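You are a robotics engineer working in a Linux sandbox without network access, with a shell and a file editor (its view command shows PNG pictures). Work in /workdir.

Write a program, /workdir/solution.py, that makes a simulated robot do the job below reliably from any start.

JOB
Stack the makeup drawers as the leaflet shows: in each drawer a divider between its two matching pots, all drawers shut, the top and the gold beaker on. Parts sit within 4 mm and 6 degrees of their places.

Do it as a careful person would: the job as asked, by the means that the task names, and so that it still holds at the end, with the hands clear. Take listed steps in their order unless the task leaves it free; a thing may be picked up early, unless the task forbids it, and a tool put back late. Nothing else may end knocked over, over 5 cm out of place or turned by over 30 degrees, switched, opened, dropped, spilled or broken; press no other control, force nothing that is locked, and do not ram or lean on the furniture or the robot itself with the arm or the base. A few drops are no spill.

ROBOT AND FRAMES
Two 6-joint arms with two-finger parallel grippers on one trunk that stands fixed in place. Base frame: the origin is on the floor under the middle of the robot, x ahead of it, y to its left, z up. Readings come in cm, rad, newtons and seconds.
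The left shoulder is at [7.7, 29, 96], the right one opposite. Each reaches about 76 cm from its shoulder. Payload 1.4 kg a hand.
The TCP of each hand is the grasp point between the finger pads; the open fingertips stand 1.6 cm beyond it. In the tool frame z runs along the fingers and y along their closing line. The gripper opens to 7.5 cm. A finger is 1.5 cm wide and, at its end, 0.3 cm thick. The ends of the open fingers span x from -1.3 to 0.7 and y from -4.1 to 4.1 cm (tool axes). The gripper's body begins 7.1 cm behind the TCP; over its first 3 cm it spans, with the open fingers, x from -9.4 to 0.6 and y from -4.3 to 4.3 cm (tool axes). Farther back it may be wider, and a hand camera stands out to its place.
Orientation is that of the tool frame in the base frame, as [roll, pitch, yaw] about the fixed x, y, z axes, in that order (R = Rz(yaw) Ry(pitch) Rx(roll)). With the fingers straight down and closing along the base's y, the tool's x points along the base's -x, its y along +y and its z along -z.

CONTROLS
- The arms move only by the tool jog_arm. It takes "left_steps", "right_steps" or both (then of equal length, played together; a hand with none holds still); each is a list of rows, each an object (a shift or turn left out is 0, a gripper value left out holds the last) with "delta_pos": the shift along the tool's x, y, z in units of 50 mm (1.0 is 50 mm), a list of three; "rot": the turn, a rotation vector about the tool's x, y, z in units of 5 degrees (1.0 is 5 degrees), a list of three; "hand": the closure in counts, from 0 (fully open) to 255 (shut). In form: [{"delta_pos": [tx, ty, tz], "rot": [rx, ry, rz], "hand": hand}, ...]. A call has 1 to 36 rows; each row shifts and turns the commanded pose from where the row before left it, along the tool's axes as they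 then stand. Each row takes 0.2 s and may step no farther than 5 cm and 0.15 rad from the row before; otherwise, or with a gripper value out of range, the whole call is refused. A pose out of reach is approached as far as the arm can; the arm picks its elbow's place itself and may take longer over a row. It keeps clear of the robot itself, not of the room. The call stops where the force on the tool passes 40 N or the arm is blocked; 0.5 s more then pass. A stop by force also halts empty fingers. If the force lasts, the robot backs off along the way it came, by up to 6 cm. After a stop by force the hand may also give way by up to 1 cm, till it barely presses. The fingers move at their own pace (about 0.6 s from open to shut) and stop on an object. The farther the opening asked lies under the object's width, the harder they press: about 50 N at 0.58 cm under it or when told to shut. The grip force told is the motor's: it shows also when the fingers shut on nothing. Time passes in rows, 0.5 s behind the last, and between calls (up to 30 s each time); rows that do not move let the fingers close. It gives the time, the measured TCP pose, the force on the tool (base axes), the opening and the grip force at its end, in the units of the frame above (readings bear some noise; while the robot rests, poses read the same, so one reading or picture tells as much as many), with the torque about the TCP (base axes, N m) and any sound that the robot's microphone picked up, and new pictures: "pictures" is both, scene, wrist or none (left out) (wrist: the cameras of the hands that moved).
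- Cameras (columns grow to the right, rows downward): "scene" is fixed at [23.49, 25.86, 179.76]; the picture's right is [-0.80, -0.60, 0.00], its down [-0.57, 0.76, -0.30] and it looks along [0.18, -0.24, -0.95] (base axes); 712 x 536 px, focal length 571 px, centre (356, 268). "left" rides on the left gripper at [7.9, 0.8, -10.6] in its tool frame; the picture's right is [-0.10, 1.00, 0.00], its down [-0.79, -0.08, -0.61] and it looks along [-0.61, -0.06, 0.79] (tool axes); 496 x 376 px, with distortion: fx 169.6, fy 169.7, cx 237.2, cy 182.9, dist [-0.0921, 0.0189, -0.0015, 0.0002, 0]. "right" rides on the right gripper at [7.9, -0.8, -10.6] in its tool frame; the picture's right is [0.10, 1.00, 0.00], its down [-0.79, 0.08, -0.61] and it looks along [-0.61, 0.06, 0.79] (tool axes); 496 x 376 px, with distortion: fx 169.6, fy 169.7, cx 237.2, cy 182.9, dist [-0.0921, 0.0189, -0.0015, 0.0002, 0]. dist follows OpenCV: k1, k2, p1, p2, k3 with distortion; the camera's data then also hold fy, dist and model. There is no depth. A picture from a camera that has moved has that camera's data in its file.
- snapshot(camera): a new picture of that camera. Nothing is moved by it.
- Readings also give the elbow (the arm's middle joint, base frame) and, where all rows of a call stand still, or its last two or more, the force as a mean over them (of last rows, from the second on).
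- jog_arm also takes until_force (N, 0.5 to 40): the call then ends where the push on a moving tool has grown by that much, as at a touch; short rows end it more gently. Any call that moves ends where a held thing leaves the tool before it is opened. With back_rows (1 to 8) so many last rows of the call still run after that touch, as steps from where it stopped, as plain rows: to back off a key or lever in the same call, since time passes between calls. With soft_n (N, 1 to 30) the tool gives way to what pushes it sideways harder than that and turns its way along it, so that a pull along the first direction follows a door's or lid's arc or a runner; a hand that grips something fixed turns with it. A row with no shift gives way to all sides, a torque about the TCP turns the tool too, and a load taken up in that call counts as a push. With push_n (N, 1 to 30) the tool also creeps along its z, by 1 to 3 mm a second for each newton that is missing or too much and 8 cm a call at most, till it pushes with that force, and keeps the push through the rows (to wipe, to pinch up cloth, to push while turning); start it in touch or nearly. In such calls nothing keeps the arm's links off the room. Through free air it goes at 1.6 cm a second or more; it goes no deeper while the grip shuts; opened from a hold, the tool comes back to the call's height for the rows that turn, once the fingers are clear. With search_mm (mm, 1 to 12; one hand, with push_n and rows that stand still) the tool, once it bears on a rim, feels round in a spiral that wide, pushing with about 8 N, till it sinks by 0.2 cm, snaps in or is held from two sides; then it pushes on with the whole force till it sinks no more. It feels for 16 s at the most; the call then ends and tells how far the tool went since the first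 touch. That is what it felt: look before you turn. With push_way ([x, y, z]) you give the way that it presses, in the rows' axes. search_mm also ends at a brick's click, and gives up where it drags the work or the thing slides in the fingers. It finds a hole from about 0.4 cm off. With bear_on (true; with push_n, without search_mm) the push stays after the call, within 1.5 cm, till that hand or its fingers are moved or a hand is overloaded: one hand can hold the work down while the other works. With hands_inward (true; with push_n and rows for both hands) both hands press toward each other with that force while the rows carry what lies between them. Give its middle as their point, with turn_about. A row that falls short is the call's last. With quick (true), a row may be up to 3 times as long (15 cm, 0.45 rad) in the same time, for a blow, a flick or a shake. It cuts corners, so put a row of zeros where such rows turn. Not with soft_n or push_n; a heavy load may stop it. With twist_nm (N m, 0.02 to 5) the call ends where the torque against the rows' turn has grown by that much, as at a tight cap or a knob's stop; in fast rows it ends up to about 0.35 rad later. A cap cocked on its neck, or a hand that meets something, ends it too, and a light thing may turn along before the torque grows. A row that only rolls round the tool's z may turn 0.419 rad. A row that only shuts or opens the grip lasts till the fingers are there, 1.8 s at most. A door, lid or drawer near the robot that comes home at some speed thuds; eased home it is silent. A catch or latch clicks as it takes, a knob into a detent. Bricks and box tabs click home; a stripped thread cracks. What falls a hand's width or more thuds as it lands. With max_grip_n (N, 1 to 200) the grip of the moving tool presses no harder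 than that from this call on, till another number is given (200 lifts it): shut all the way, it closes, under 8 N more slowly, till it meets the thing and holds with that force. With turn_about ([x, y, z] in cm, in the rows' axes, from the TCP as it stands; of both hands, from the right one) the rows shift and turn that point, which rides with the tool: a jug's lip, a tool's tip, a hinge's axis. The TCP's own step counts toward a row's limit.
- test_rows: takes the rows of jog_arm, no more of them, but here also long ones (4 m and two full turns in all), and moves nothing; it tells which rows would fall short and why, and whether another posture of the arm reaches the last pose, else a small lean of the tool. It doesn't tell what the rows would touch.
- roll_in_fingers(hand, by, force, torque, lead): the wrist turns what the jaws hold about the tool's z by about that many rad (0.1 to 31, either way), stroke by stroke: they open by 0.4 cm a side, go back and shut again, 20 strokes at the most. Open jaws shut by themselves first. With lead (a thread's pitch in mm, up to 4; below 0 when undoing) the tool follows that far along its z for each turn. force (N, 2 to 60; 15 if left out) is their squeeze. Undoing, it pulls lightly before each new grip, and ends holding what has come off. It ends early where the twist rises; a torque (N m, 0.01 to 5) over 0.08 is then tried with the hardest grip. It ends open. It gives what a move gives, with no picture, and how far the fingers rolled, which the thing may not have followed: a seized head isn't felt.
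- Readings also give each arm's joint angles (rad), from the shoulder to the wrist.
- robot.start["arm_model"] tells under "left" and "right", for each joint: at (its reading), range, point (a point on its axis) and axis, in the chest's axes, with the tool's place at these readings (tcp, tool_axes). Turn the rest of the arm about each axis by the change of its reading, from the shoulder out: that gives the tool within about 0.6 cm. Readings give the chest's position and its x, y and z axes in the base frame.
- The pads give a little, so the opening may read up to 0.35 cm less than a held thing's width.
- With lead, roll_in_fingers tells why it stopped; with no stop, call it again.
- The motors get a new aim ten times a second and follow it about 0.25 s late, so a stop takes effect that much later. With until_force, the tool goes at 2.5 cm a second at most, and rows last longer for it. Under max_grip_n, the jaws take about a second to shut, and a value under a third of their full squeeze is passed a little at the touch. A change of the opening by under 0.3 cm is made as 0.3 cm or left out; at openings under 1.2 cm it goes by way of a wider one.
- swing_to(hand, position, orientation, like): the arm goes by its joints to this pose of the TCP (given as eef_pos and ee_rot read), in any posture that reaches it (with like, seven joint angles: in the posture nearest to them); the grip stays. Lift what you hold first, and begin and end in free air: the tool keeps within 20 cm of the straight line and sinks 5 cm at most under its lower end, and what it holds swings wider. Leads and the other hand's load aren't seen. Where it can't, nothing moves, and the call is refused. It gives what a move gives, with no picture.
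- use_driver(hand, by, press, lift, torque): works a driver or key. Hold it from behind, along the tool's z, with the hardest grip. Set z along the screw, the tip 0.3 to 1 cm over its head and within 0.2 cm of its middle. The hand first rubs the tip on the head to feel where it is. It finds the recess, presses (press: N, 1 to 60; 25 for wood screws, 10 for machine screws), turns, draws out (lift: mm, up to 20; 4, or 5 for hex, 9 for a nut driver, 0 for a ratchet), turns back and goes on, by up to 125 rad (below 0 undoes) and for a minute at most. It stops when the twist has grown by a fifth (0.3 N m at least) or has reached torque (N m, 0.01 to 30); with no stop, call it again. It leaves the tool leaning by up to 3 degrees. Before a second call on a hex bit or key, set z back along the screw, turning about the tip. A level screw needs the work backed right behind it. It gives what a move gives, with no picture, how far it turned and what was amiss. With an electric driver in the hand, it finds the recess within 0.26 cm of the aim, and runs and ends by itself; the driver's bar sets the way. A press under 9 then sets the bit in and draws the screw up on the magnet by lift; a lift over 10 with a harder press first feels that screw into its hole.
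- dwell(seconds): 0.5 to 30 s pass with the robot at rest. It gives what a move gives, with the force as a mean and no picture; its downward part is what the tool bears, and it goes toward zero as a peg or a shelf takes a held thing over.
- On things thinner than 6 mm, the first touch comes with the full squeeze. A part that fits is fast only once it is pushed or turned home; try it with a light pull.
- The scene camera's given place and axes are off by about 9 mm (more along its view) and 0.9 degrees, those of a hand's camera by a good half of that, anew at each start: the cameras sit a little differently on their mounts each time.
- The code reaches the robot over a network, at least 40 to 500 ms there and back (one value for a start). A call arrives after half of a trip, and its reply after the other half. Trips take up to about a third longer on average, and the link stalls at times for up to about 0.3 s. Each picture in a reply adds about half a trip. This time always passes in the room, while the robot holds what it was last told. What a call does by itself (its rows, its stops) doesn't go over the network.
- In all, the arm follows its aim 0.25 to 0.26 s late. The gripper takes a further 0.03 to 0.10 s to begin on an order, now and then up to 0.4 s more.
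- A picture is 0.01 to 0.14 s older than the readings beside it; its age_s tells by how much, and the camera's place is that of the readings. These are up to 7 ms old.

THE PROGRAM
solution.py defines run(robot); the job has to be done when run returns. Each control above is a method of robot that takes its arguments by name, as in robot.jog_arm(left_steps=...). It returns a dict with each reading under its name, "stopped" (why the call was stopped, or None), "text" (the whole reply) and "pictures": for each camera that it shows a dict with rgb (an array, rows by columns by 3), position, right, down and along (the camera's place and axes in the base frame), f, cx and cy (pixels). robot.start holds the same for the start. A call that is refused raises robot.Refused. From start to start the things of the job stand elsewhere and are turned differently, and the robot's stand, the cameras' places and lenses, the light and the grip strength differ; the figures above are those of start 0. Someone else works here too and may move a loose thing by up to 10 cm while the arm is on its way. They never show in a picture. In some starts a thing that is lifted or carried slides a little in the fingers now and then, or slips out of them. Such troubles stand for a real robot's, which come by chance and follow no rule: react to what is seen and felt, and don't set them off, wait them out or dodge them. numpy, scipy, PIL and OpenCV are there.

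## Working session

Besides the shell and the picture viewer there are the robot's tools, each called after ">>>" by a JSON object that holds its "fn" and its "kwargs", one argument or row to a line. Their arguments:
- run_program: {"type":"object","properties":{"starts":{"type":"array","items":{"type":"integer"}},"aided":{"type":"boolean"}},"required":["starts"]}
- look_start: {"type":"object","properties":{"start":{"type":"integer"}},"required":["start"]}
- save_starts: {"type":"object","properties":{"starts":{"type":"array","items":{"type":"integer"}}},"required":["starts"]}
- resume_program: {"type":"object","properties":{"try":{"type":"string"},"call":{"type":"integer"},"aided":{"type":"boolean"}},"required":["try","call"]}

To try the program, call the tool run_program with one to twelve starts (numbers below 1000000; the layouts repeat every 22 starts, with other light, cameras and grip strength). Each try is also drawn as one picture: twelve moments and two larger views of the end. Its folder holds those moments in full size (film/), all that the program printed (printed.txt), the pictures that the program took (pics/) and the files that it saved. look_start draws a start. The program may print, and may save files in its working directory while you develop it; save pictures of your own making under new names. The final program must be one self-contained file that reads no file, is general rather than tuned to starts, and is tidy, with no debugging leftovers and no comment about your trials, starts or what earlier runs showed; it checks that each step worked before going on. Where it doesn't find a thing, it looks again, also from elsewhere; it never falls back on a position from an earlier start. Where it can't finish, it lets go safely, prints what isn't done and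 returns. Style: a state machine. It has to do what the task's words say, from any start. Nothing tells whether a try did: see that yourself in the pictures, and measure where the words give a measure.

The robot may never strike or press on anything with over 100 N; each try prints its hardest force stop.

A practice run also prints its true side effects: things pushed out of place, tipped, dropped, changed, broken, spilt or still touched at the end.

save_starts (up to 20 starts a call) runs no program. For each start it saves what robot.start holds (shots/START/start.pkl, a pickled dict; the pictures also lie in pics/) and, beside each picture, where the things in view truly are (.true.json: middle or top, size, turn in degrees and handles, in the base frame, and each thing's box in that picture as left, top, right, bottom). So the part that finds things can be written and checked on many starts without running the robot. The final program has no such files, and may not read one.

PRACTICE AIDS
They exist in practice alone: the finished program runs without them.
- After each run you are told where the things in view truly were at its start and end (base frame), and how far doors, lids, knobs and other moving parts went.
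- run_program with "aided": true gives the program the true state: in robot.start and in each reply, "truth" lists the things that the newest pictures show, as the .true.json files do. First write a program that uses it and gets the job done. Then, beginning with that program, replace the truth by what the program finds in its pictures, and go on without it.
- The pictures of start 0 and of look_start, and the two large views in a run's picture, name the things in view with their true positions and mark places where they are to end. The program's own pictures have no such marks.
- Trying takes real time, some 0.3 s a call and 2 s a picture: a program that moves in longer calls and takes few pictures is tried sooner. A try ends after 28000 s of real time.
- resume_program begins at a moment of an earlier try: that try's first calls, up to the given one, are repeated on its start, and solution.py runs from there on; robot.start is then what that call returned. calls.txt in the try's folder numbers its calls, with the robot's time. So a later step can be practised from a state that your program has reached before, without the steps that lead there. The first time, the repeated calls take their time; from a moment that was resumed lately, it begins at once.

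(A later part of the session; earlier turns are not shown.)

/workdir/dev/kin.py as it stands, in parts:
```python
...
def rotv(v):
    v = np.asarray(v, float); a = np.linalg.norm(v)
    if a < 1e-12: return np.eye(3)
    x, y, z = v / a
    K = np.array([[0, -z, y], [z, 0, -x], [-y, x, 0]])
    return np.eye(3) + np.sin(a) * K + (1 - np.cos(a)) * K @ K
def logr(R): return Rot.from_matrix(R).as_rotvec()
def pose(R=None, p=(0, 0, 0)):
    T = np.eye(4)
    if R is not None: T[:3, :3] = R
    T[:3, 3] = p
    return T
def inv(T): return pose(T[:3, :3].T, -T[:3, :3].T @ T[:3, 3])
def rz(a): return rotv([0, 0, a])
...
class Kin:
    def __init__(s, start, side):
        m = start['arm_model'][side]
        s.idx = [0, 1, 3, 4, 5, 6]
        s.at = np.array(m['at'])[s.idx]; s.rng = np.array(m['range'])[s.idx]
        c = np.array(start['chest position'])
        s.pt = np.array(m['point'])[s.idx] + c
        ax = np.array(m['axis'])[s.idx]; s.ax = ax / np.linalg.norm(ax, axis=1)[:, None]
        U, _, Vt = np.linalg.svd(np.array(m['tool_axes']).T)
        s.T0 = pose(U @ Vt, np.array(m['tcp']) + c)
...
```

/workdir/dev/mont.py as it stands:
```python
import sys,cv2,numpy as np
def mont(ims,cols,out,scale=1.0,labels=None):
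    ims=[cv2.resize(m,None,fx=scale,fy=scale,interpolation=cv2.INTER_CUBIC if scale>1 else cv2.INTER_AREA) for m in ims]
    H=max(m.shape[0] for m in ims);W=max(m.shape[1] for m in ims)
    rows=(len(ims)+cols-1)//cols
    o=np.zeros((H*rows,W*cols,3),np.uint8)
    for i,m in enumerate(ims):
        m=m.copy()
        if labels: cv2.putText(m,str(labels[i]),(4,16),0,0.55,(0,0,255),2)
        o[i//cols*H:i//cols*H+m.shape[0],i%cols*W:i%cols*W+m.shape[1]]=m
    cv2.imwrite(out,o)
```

View /workdir/tmp/a.png

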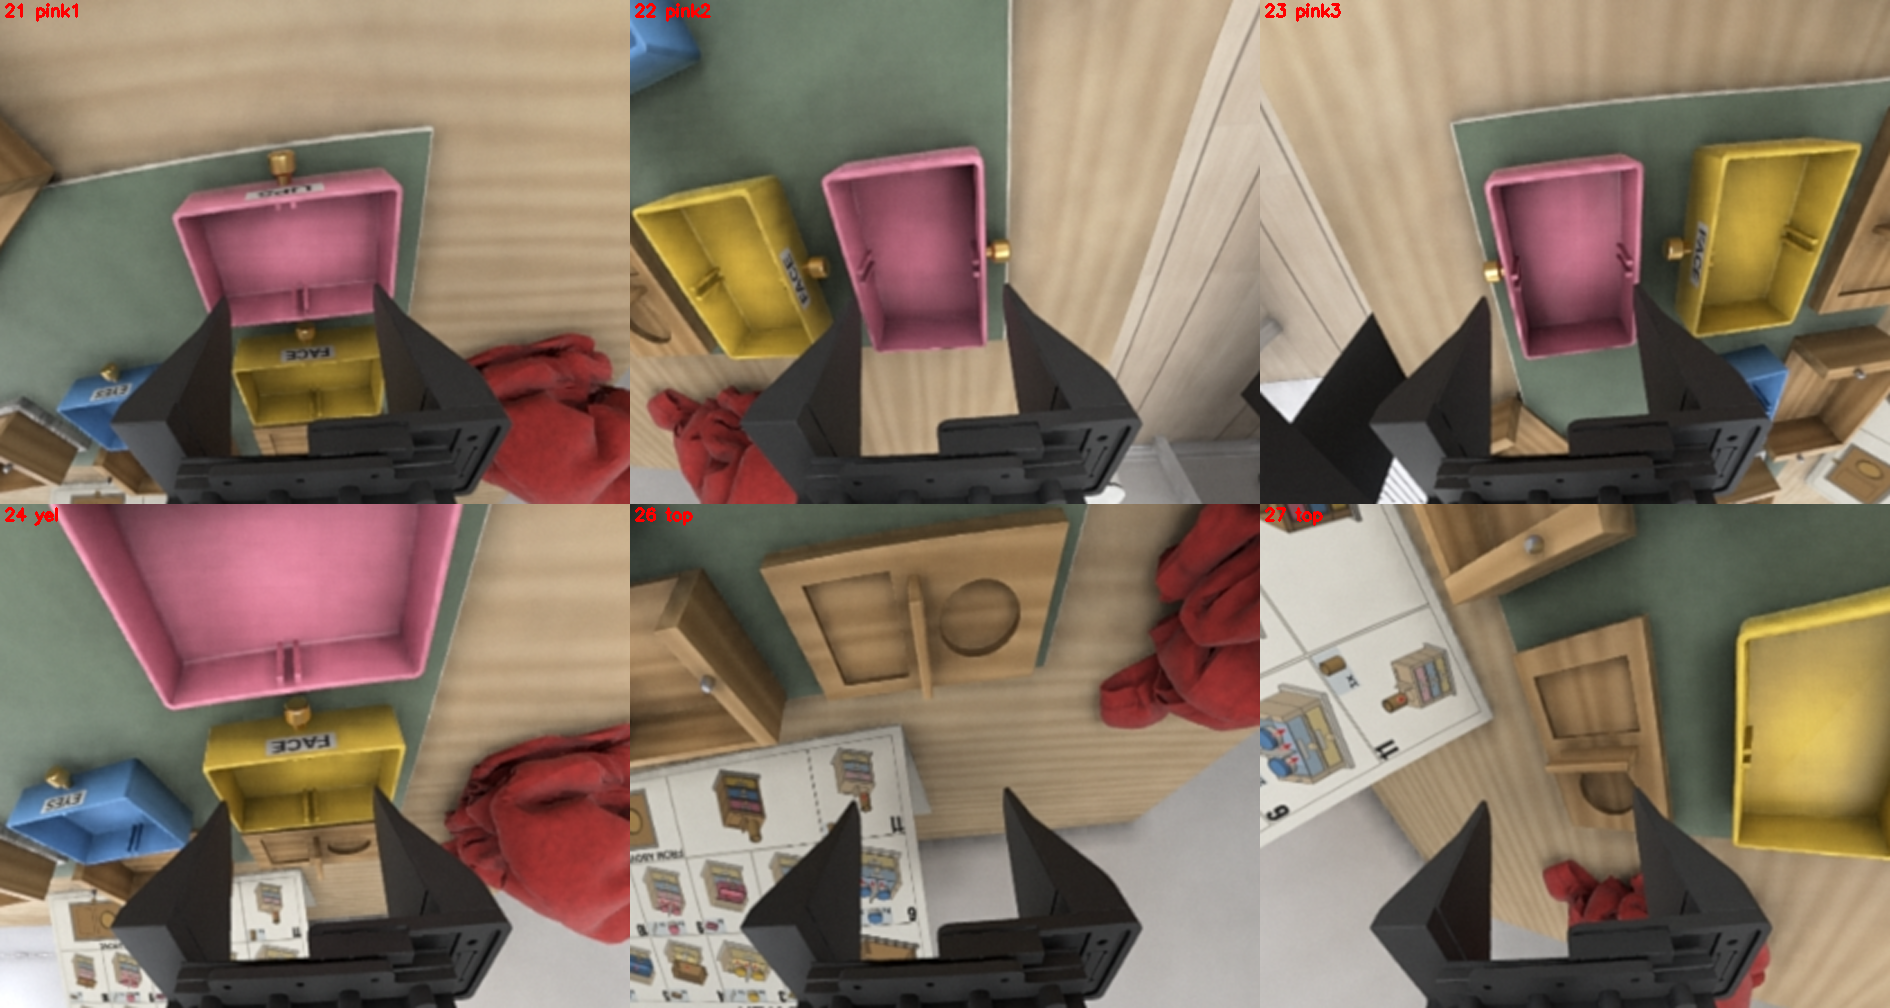

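View /workdir/tmp/b.png

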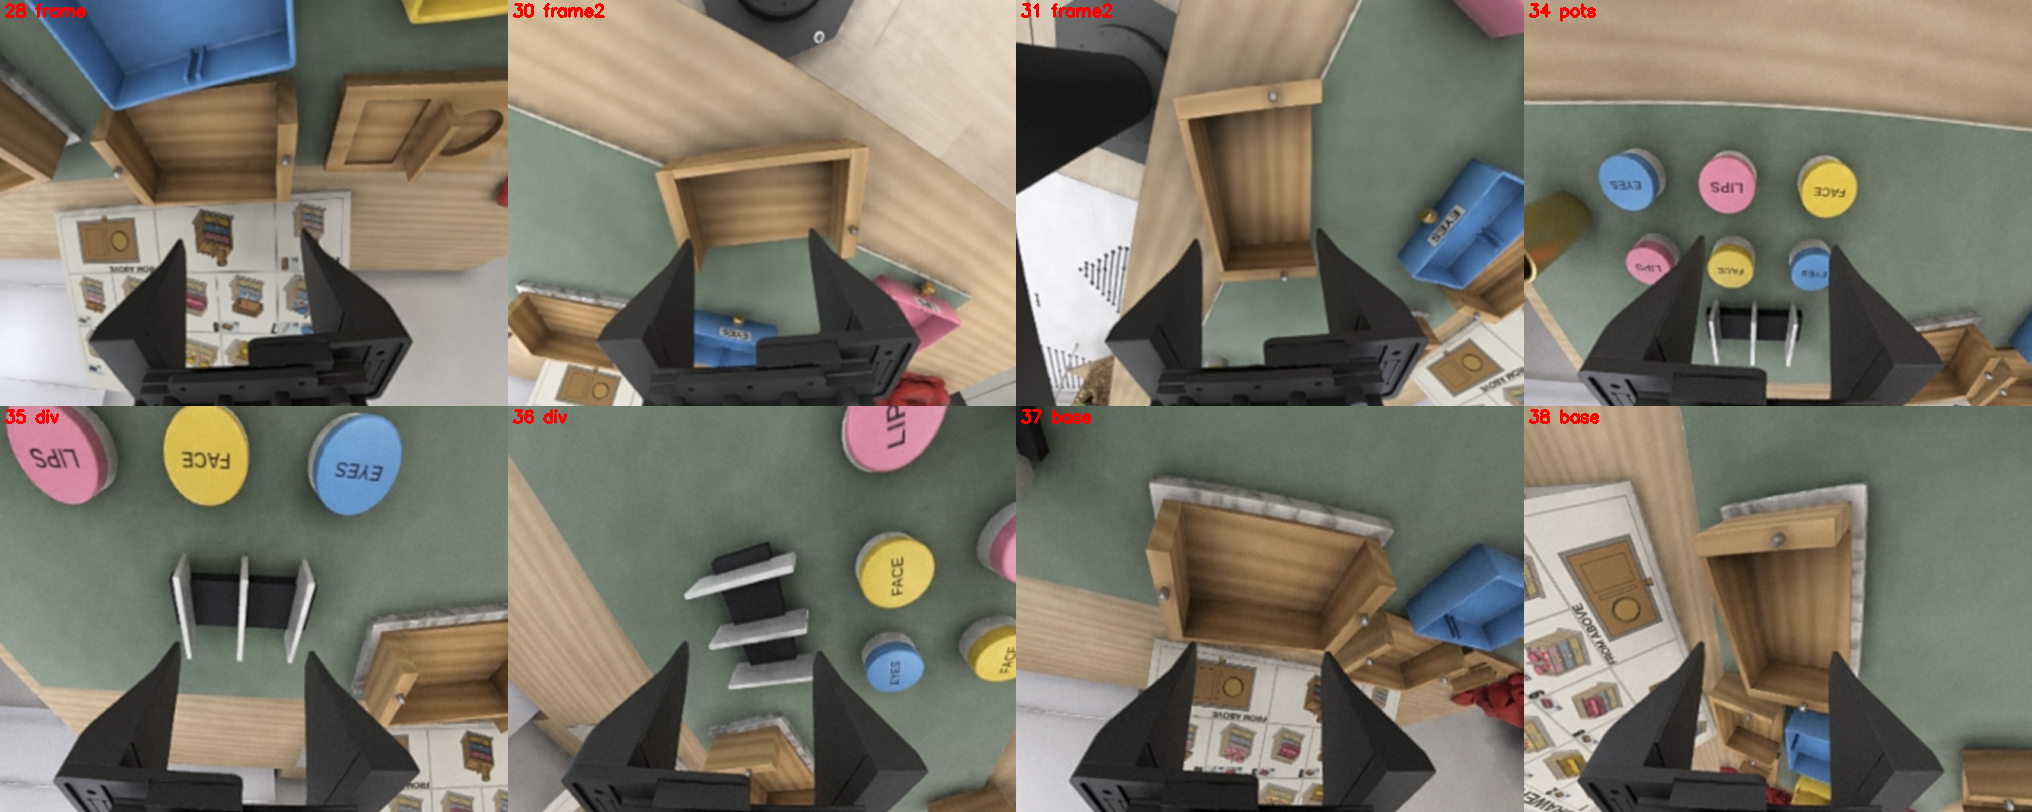

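```bash
cd /workdir/dev; cat > geo.py <<'EOF'
import numpy as np, cv2
from kin import *
from scipy.optimize import least_squares
def app(T,P): return P@T[:3,:3].T+T[:3,3]
class Pic:
    def __init__(s,p):
        s.rgb=p['rgb']; s.f=p['f']; s.fy=p.get('fy',p['f']); s.cx=p['cx']; s.cy=p['cy']; s.d=np.array(p.get('dist',[0]*5),float)
        U,_,V=np.linalg.svd(np.array([p['right'],p['down'],p['along']]).T)
        s.T=pose(U@V,p['position']); s.img=s.rgb.astype(np.float32)
    def proj(s,P):
        z=np.maximum(P[...,2],0.5); x=P[...,0]/z;y=P[...,1]/z;r=x*x+y*y;k1,k2,p1,p2,_=s.d
        g=1+r*(k1+k2*r)
        return np.stack([s.f*(x*g+2*p1*x*y+p2*(r+2*x*x))+s.cx,s.fy*(y*g+p1*(r+2*y*y)+2*p2*x*y)+s.cy],-1)
    def ray(s,uv):
        K=np.array([[s.f,0,s.cx],[0,s.fy,s.cy],[0,0,1]])
        u=cv2.undistortPointsIter(np.array(uv,float).reshape(-1,1,2),K,s.d,None,None,(3,50,1e-8)).reshape(-1,2)
        return np.c_[u,np.ones(len(u))]
def hidden(P,c,boxes):
    d=c-P; d=np.where(np.abs(d)<1e-9,1e-9,d); out=np.zeros(len(P),bool)
    for lo,hi in boxes:
        a=(np.array(lo)+.02-P)/d;b=(np.array(hi)-.02-P)/d
        t0=np.minimum(a,b).max(1);t1=np.maximum(a,b).min(1)
        out|=(t1>np.maximum(t0,0))&(t0<1)
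    return out
def loop(pts,closed=True):
    return [(pts[i],pts[(i+1)%len(pts)]) for i in range(len(pts)-(not closed))]
def rect(x0,x1,y0,y1,z): return loop([(x0,y0,z),(x1,y0,z),(x1,y1,z),(x0,y1,z)])
def posts(x0,x1,y0,y1,z0,z1): return [((x,y,z0),(x,y,z1)) for x in (x0,x1) for y in (y0,y1)]
def circ(x,y,z,r,n=24): return loop([(x+r*np.cos(a),y+r*np.sin(a),z) for a in np.arange(n)*2*np.pi/n])
def drawer(g):
    w,d,h,t,f=5.8,g['d']/2,g['h'],g['t'],g['f']
    E=rect(-w,w,-d,d,h)+rect(-w+t,w-t,-d+t,d-t,h)+rect(-w,w,-d,d,0)+rect(-w+t,w-t,-d+t,d-t,f)+posts(-w,w,-d,d,0,h)
    B=[((-w,-d,0),(w,d,f)),((-w,-d,0),(-w+t,d,h)),((w-t,-d,0),(w,d,h)),((-w,-d,0),(w,-d+t,h)),((-w,d-t,0),(w,d,h))]
    return E,B
def frame(g,z=0):
    w,d,h,t,b,f=7.1,g['d']/2,z+g['h'],g['t'],g['b'],z+g['f']
    E=loop([(-w,-d,h),(-w+t,-d,h),(-w+t,d-b,h),(w-t,d-b,h),(w-t,-d,h),(w,-d,h),(w,d,h),(-w,d,h)])+rect(-w,w,-d,d,z)+posts(-w,w,-d,d,z,h)+rect(-w+t,w-t,-d,d-b,f)+posts(-w+t,w-t,-d,d-b,f,h)
    B=[((-w,-d,z),(w,d,f)),((-w,-d,z),(-w+t,d,h)),((w-t,-d,z),(w,d,h)),((-w,d-b,z),(w,d,h))]
    return E,B
def base(g):
    E,B=frame(g,g['p']); a,b=g['pw']/2,g['pd']/2
    return E+rect(-a,a,-b+g['py'],b+g['py'],0)+rect(-a,a,-b+g['py'],b+g['py'],g['p']),B+[((-a,-b,0),(a,b,g['p']))]
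def top(g):
    w,d,h=7.1,g['d']/2,g['h']; a,b,H=g['ft']/2,g['fl']/2,g['H']
    E=rect(-w,w,-d,d,h)+rect(-w,w,-d,d,0)+posts(-w,w,-d,d,0,h)+rect(-a,a,-b,b,H)+rect(-a,a,-b,b,h)+posts(-a,a,-b,b,h,H)+circ(g['cx'],g['cy'],h,g['cr'])+rect(g['x0'],g['x1'],-g['y1'],g['y1'],h)
    return E,[((-w,-d,0),(w,d,h)),((-a,-b,0),(a,b,H))]
def samples(E,counts=None,step=0.3):
    E=np.array(E,float); L=np.linalg.norm(E[:,1]-E[:,0],axis=1)
    if counts is None: counts=np.maximum(1,(L/step).astype(int))
    i=np.repeat(np.arange(len(E)),counts); u=np.concatenate([(np.arange(c)+1)/(c+1) for c in counts])
    D=E[i,1]-E[i,0]
    return E[i,0]+D*u[:,None],D/L[i,None],counts,i
def search(pic,T,P,D,rad):
    a=pic.proj(app(T,P));t=pic.proj(app(T,P+D*.05))-a;t/=np.linalg.norm(t,axis=1)[:,None]+1e-9;n=t[:,::-1]*[1,-1]
    o=np.arange(-rad-1,rad+1.01,.5);pr=0
    for k in (-1.5,0,1.5):
        q=(a[:,None]+n[:,None]*o[None,:,None]+t[:,None]*k).astype(np.float32)
        pr=pr+cv2.remap(pic.img,q[...,0],q[...,1],cv2.INTER_CUBIC)/3
    g=np.linalg.norm(pr[:,2:]-pr[:,:-2],axis=2);o=o[1:-1]
    pk=(g[:,1:-1]>=g[:,2:])&(g[:,1:-1]>g[:,:-2])
    sc=np.where(pk,np.sqrt(g[:,1:-1])*np.exp(-.5*(o[1:-1]/(rad*.6))**2),0);j=sc.argmax(1)+1;r=np.arange(len(P))
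    l,m,h=g[r,j-1],g[r,j],g[r,j+1]
    off=o[j]+.5*.5*(l-h)/np.minimum(l-2*m+h,-1e-6)
    dark=((pr.max(2)<62)&(pr.max(2)-pr.min(2)<16)).any(1)
    H,W=pic.rgb.shape[:2]
    ok=(sc.max(1)>0)&(m>5)&~dark&(a[:,0]>4)&(a[:,1]>4)&(a[:,0]<W-5)&(a[:,1]<H-5)
    return a+n*off[:,None],n,ok,m
def step(T,x): return T@pose(rotv(x[3:]),x[:3])
def fit(pic,T,model,rads=(8,8,5,5,3,3,2,2)):
    E,B=model;P,D,_,_=samples(E)
    for rad in rads:
        v=~hidden(P,inv(T)[:3,3],B);p=P[v]
        q,n,ok,m=search(pic,T,p,D[v],rad);w=np.minimum(m/25,1)*ok
        r=least_squares(lambda x:((pic.proj(app(step(T,x),p))-q)*n).sum(1)*w,np.zeros(6),loss='cauchy',f_scale=rad*.25,x_scale=[1,1,1,.1,.1,.1],max_nfev=10)
        T=step(T,r.x)
    res=((pic.proj(app(T,p))-q)*n).sum(1)
    return T,((np.abs(res)<.8)&ok).sum()/len(p)
def draw(pic,items,z=4,pad=12,crop=True):
    im=cv2.resize(pic.rgb[...,::-1],None,fx=z,fy=z,interpolation=cv2.INTER_CUBIC);al=[]
    for T,(E,B) in items:
        P,D,_,_=samples(E,step=.25);v=~hidden(P,inv(T)[:3,3],B);a=pic.proj(app(T,P[v]));al.append(a)
        for u in a: cv2.circle(im,tuple(np.round((u+.5)*z-.5).astype(int).tolist()),1,(0,255,0),-1)
    if not crop: return im
    a=np.vstack(al);lo=np.maximum(a.min(0)-pad,0).astype(int)*z;hi=(a.max(0)+pad).astype(int)*z
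    return im[lo[1]:hi[1],lo[0]:hi[0]]
EOF
cat > m1.py <<'EOF'
import pickle
from geo import *
from mont import *
np.set_printoptions(precision=2,suppress=True,linewidth=200)
L=pickle.load(open('../runs/004_start1/log.pkl','rb'))
G={'drawer':dict(d=8.0,h=3.6,t=.3,f=.3),'frame':dict(d=8.5,h=4.7,t=1.1,b=.6,f=.5),'base':dict(d=8.5,h=4.7,t=1.1,b=.6,f=.5,p=1.2,pw=15.6,pd=10,py=0),
'top':dict(d=8.5,h=1.2,ft=.5,fl=5.4,H=3.8,cx=-3.3,cy=0,cr=2.2,x0=1.4,x1=5.6,y1=2.8)}
F=dict(drawer=drawer,frame=frame,base=base,top=top)
def W(x,y,yaw,oy=0,z=74.8): return pose(rz(np.radians(yaw)),[x,y,z])@pose(None,[0,oy,0])
pink=W(38.2,32.9,-89,.7);yel=W(50,33.2,-89,.7);tp=W(63.3,33.5,-89);f1=W(63.7,16,-89);f2=W(32.8,11.3,121,0,74.6);bs=W(59.4,-3.7,-76)
obs=[(21,'drawer',pink),(22,'drawer',pink),(23,'drawer',pink),(22,'drawer',yel),(23,'drawer',yel),(24,'drawer',yel),(26,'top',tp),(27,'top',tp),(28,'top',tp),(28,'frame',f1),(29,'frame',f2),(30,'frame',f2),(31,'frame',f2),(37,'base',bs),(38,'base',bs)]
out=[];ims=[]
rng=np.random.default_rng(0)
for i,k,T in obs:
    pic=Pic(list(L[i][1]['pictures'].values())[0]);T0=inv(pic.T)@T;m=F[k](G[k])
    best=max((fit(pic,step(T0,rng.normal(size=6)*[.6,.6,.3,.03,.03,.03]),m) for _ in range(14)),key=lambda a:a[1])
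    e=pic.T@best[0]
    print(i,k,round(best[1],2),e[:3,3]-T[:3,3],np.degrees(logr(e[:3,:3]@T[:3,:3].T)))
    out.append((i,k,T,best[0]));ims.append(draw(pic,[(best[0],m)],3))
pickle.dump((out,G),open('../tmp/m1.pkl','wb'))
mont(ims,5,'../tmp/a.png',.8)
EOF
time python3 m1.py
```

```text
21 drawer 0.68 [ 0.44 -0.42 -1.81] [-0.94  6.54 -0.09]
22 drawer 0.7 [-0.36  0.31 -2.25] [0.16 6.94 0.15]
23 drawer 0.73 [-0.66 -0.82 -2.58] [-1.44  5.12 -0.28]
22 drawer 0.55 [ 0.06 -0.19  0.84] [2.51 8.6  2.38]
23 drawer 0.48 [-0.19 -0.42  0.37] [-3.    9.3  -1.61]
24 drawer 0.54 [ 2.28 -0.83 -0.66] [ -8.52 -19.52  -5.46]
26 top 0.39 [-1.22 -0.42  1.95] [ 4.19 13.13  1.01]
27 top 0.58 [ 1.27  0.84 -2.36] [  7.12 -12.74   0.91]
28 top 0.48 [ 0.6   1.38 -1.19] [1.84 5.84 0.58]
28 frame 0.49 [ 0.65 -0.29 -1.5 ] [-1.58  2.95  0.06]
29 frame 0.7 [ 0.05  0.2  -0.26] [ 1.17 -2.75 -0.07]
30 frame 0.58 [ 0.15 -0.   -0.44] [-1.11 -4.91 -0.75]
31 frame 0.84 [ 0.15  0.35 -1.79] [ 1.24 -1.65 -0.44]
37 base 0.7 [0.88 0.08 0.58] [ 1.43 -3.63  1.36]
38 base 0.65 [0.15 1.34 0.85] [ 1.06 -3.48  1.35]
real	0m12.950s
user	0m12.788s
sys	0m0.268s
```

View /workdir/tmp/a.png

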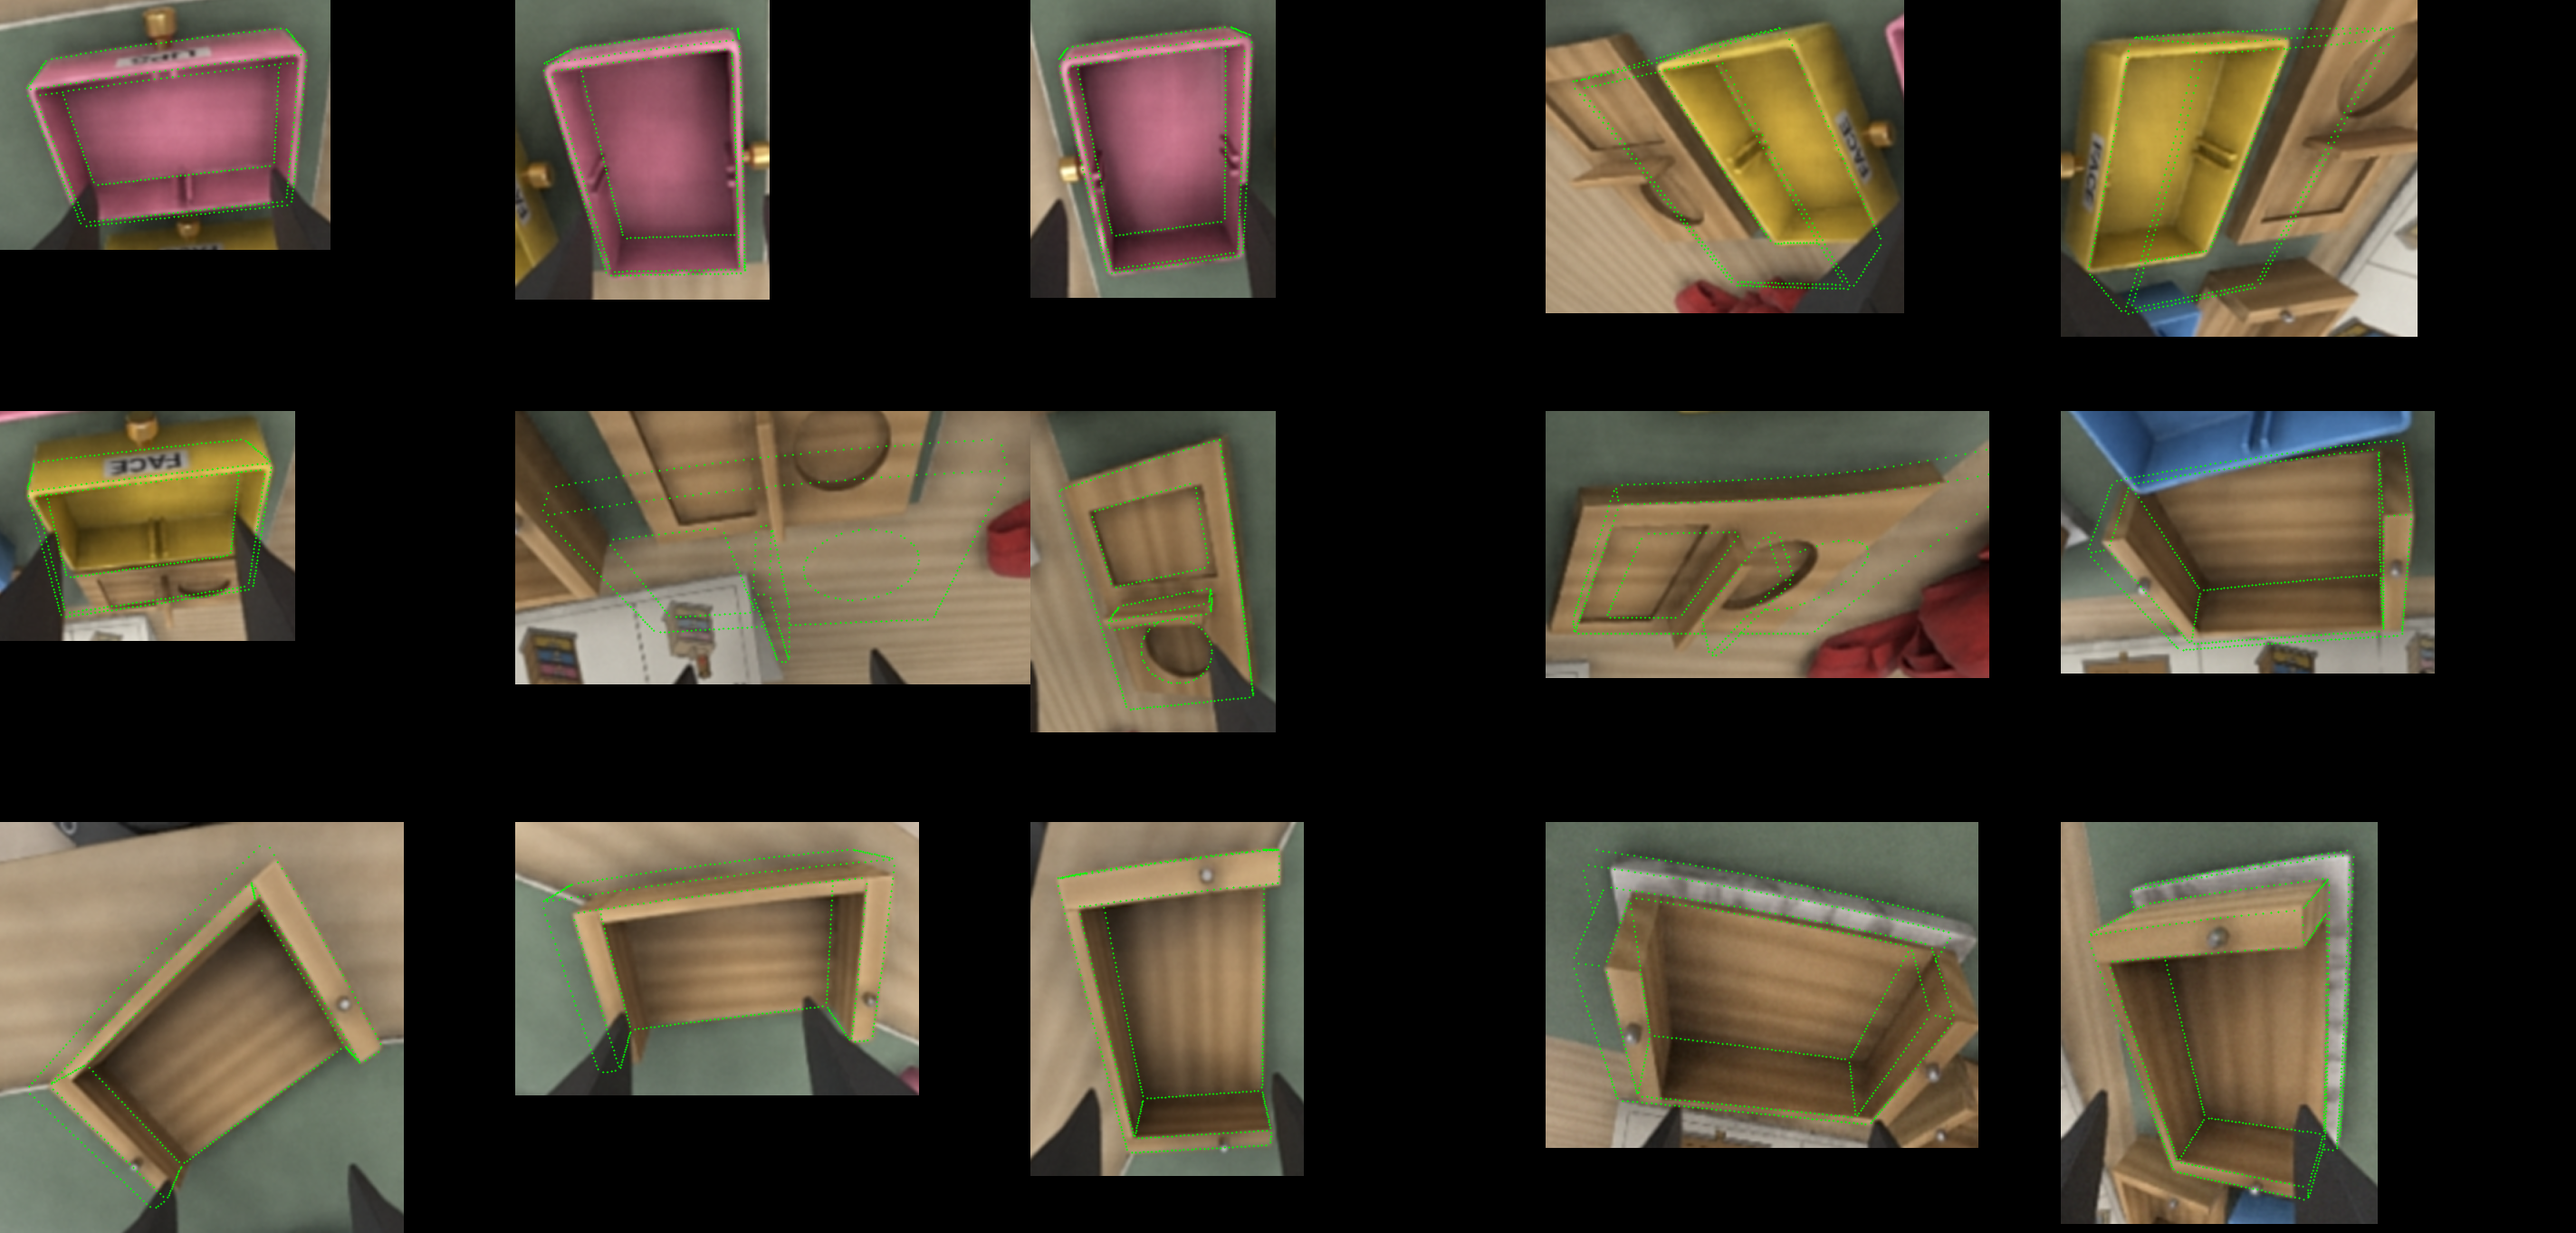

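```bash
cd /workdir/dev; cat > v.py <<'EOF'
import pickle,sys
from geo import *
L=pickle.load(open('../runs/004_start1/log.pkl','rb'))
def crop(i,x,y,w=200,h=200,z=4):
    p=list(L[i][1]['pictures'].values())[0]['rgb'][y:y+h,x:x+w,::-1]
    return cv2.resize(p,None,fx=z,fy=z,interpolation=cv2.INTER_CUBIC)
cv2.imwrite('../tmp/a.png',np.hstack([crop(21,150,60),crop(22,130,50)]))
cv2.imwrite('../tmp/b.png',np.hstack([crop(37,150,20),crop(31,150,30)]))
cv2.imwrite('../tmp/c.png',np.hstack([crop(26,130,0),crop(27,150,30)]))
EOF
python3 v.py
```

```text
(no output)
```

View /workdir/tmp/a.png

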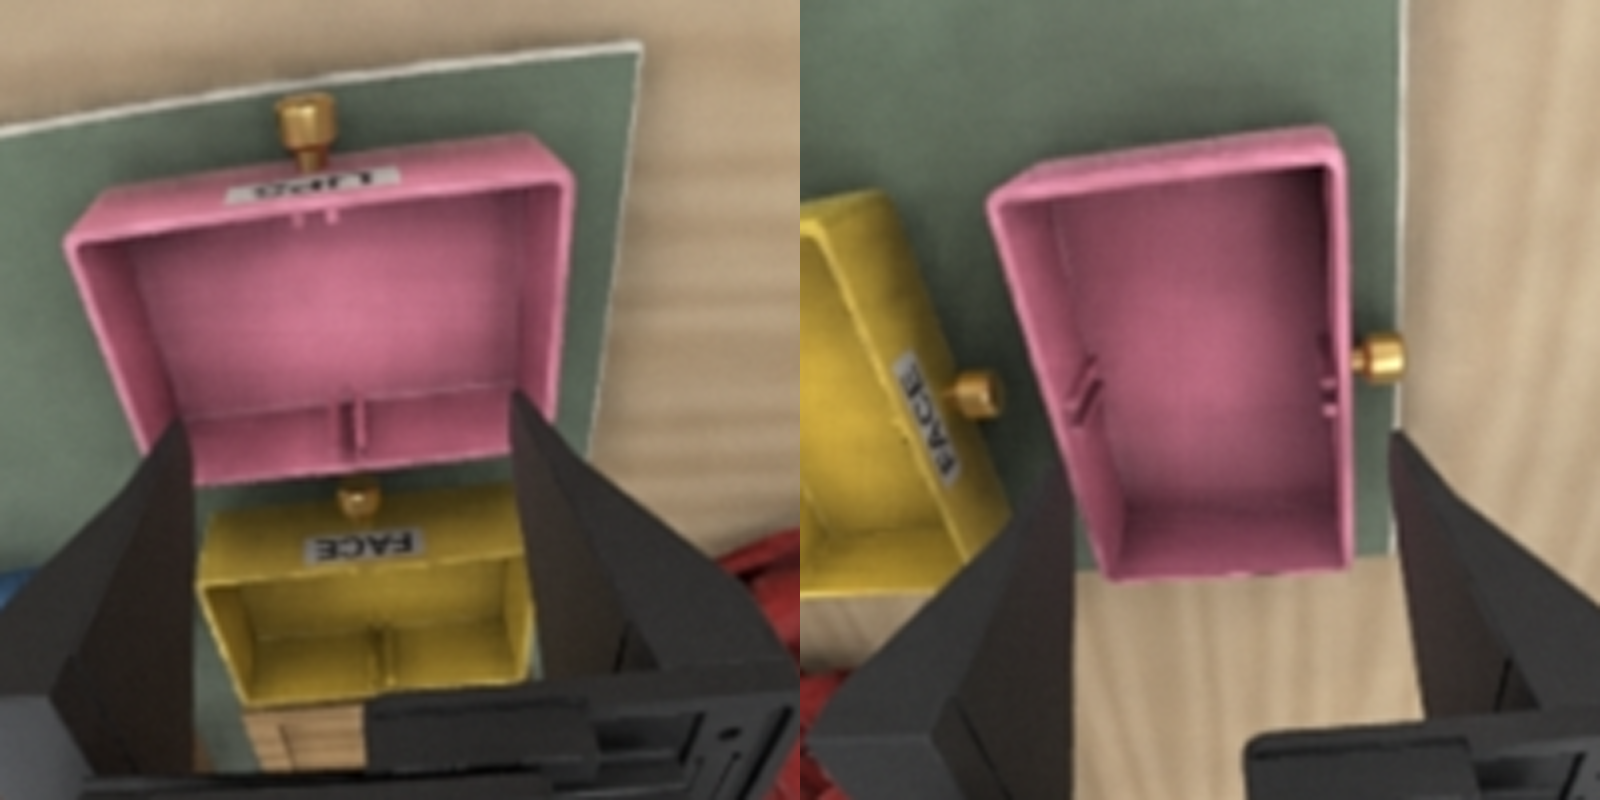

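View /workdir/tmp/b.png

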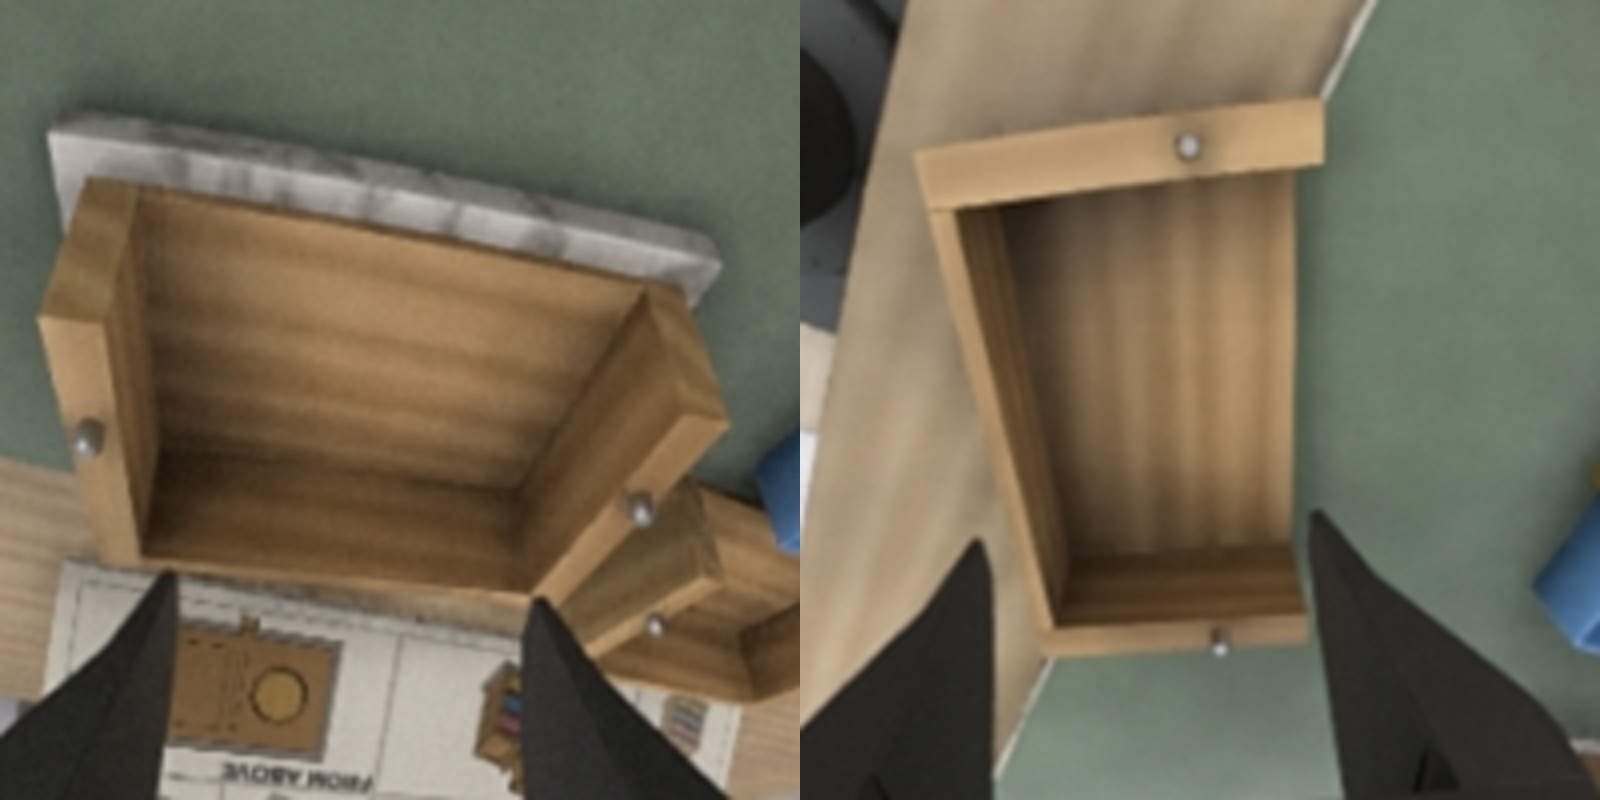

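View /workdir/tmp/c.png

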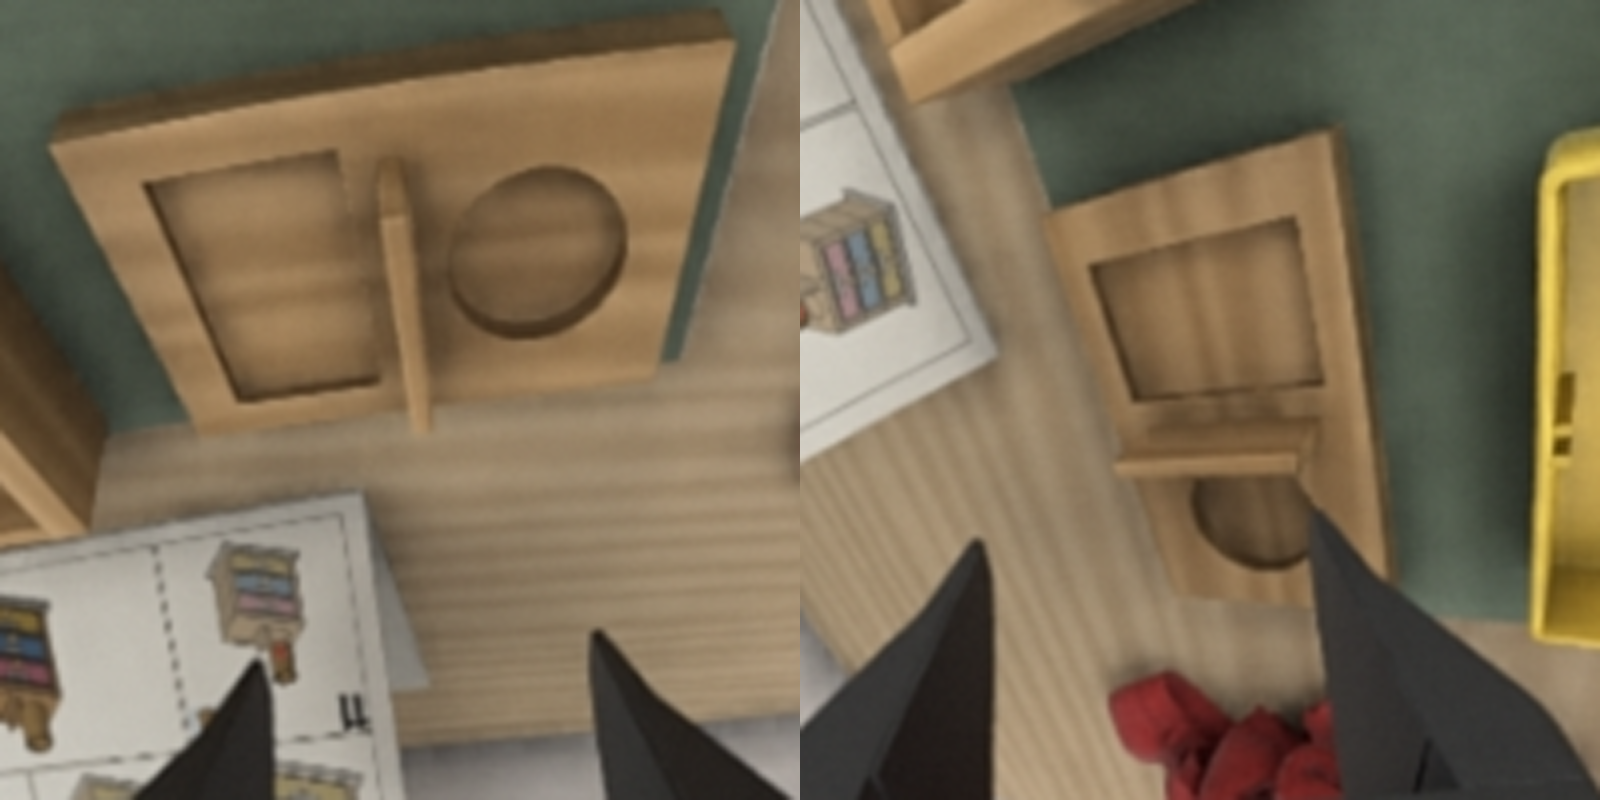

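```bash
cd /workdir/dev; cat > m2.py <<'EOF'
import pickle
from geo import *
from mont import *
np.set_printoptions(precision=2,suppress=True,linewidth=200)
L=pickle.load(open('../runs/004_start1/log.pkl','rb'))
O,G=pickle.load(open('../tmp/m1.pkl','rb'))
F=dict(drawer=drawer,frame=frame,base=base,top=top)
pics={i:Pic(list(L[i][1]['pictures'].values())[0]) for i in range(21,39) if L[i][1].get('pictures')}
M={
(21,'drawer',150,60,0):lambda g:[((5.8,-g['d']/2,g['h']),60,238),((-5.8,-g['d']/2,g['h']),576,170),((5.8,-g['d']/2,0),105,188),((-5.8,-g['d']/2,0),535,130),((-5.5,g['d']/2-.3,.3),513,383)],
(22,'drawer',130,50,800):lambda g:[((5.8,g['d']/2,g['h']),984,200),((5.8,-g['d']/2,g['h']),1345,146),((-5.8,-g['d']/2,g['h']),1352,570),((-5.8,g['d']/2,g['h']),1107,584),((5.8,g['d']/2,0),1040,160),((5.8,-g['d']/2,0),1333,123)],
(31,'frame',150,30,800):lambda g:(lambda w,d,h,t,b,f:[((w,d,h),915,152),((w,-d,h),1324,97),((w-t,-d,h),1324,162),((w-t,d-b,h),957,208),((t-w,d-b,h),1055,628),((-w,d,h),1042,658),((-w,-d,h),1308,640),((t-w,-d,h),1305,613),((t-w,-d,f),1293,543),((t-w,d-b,f),1070,557),((g['px'],g['pyy'],5.4),1188,146),((-g['px'],g['pyy'],5.4),1220,648)])(7.1,4.25,g['h'],g['t'],g['b'],g['f']),
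(37,'base',150,20,0):lambda g:(lambda w,d,h,t,b,f,p:[((w,-d,h),39,318),((w-t,-d,h),104,319),((w-t,d-b,h),140,555),((w,d,h),102,565),((-w,-d,h),729,422),((t-w,-d,h),688,413),((t-w,d-b,h),530,594),((w,-d,p),87,177),((-w,-d,p),683,287),((7.8,-5+g['py'],p),47,131),((-7.8,-5+g['py'],p),722,266),((7.8,-5+g['py'],0),88,110),((-7.8,-5+g['py'],0),712,235),((t-w,d-b,f),520,490),((g['px'],g['pyy'],6.6),88,442),((-g['px'],g['pyy'],6.6),641,513)])(7.1,4.25,g['h']+g['p'],g['t'],g['b'],g['f']+g['p'],g['p']),
(26,'top',130,0,0):lambda g:(lambda w,d,h,a,b,H,x0,x1,y1:[((w,-d,h),50,147),((-w,-d,h),736,41),((-w,d,h),656,378),((w,d,h),200,436),((w,-d,0),63,115),((-w,-d,0),722,8),((x1,-y1,h),141,182),((x0,-y1,h),338,150),((x0,y1,h),383,385),((x1,y1,h),236,403),((a,-b,H),384,217),((-a,-b,H),410,214),((a,b,H),413,433),((-a,b,H),432,431),((a,-b,h),380,158)])(7.1,4.25,g['h'],g['ft']/2,g['fl']/2,g['H'],g['x0'],g['x1'],g['y1']),
(27,'top',150,30,800):lambda g:(lambda w,d,h,a,b,H,x0,x1,y1:[((w,d,h),1043,213),((w,-d,h),1330,131),((-w,d,h),1176,597),((x1,y1,h),1089,264),((x1,-y1,h),1298,215),((x0,-y1,h),1324,386),((x0,y1,h),1134,404),((a,b,H),1115,458),((-a,b,H),1117,474),((a,-b,H),1298,456),((-a,-b,H),1299,472)])(7.1,4.25,g['h'],g['ft']/2,g['fl']/2,g['H'],g['x0'],g['x1'],g['y1']),
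}
for k in('frame','base'):G[k].update(px=6.5,pyy=-1.4)
free={'drawer':['d'],'frame':['h','t','b','f','px','pyy'],'base':['h','t','b','f','px','pyy','p','py'],'top':['h','ft','fl','H','x0','x1','y1']}
res={}
for k in free:
    ob=[(key,[T for i,kk,T,_ in O if i==key[0] and kk==k][0]) for key in M if key[1]==k]
    n=len(free[k])
    def f(x,ret=False):
        g=dict(G[k]);g.update(zip(free[k],x[:n]));out=[];Ts=[]
        for j,(key,T) in enumerate(ob):
            Tc=step(inv(pics[key[0]].T)@T,x[n+6*j:n+6*j+6]);pts=M[key](g);Ts.append(Tc)
            uv=np.array([[(u-key[4]+.5)/4-.5+key[2],(v+.5)/4-.5+key[3]] for _,u,v in pts])
            out.append((pics[key[0]].proj(app(Tc,np.array([p for p,_,_ in pts])))-uv).ravel())
        return (g,Ts) if ret else np.concatenate(out+[(x[:n]-[G[k][a] for a in free[k]])*.3])
    r=least_squares(f,np.r_[[G[k][a] for a in free[k]],np.zeros(6*len(ob))]);g,Ts=f(r.x,True)
    print(k,{a:round(float(b),2) for a,b in g.items()},r.fun.std());G[k]=g
    for (key,T),Tc in zip(ob,Ts):
        e=inv(pics[key[0]].T)@T@inv(Tc);res[key[0]]=(k,Tc,T);print('  cam err',key[0],e[:3,3],np.degrees(logr(e[:3,:3])))
pickle.dump((res,G),open('../tmp/m2.pkl','wb'))
EOF
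python3 m2.py
```

```text
drawer {'d': 7.75, 'h': 3.6, 't': 0.3, 'f': 0.3} 0.528447037602129
  cam err 21 [-0.21 -0.42 -2.08] [-3.49  1.44  0.79]
  cam err 22 [ 1.23  0.5  -1.95] [-1.64 -3.76 -2.61]
frame {'d': 8.5, 'h': 4.68, 't': 1.17, 'b': 0.6, 'f': 0.64, 'px': 6.53, 'pyy': -1.47} 0.28801707481755473
  cam err 31 [ 0.25  1.26 -1.29] [-0.11 -1.02 -1.46]
base {'d': 8.5, 'h': 4.68, 't': 1.15, 'b': 0.66, 'f': 0.39, 'p': 1.44, 'pw': 15.6, 'pd': 10.0, 'py': 0.04, 'px': 6.52, 'pyy': -1.46} 0.9698547058186369
  cam err 37 [-0.32  0.61 -0.08] [ 4.24 -1.86  0.12]
top {'d': 8.5, 'h': 1.28, 'ft': 0.52, 'fl': 5.95, 'H': 3.54, 'cx': -3.3, 'cy': 0.0, 'cr': 2.2, 'x0': 1.12, 'x1': 5.55, 'y1': 3.21} 0.35014388068623464
  cam err 26 [ 0.    2.57 -2.07] [-8.74  1.85  1.2 ]
  cam err 27 [ 1.1   0.74 -2.39] [-1.17 -3.4  -2.8 ]
```

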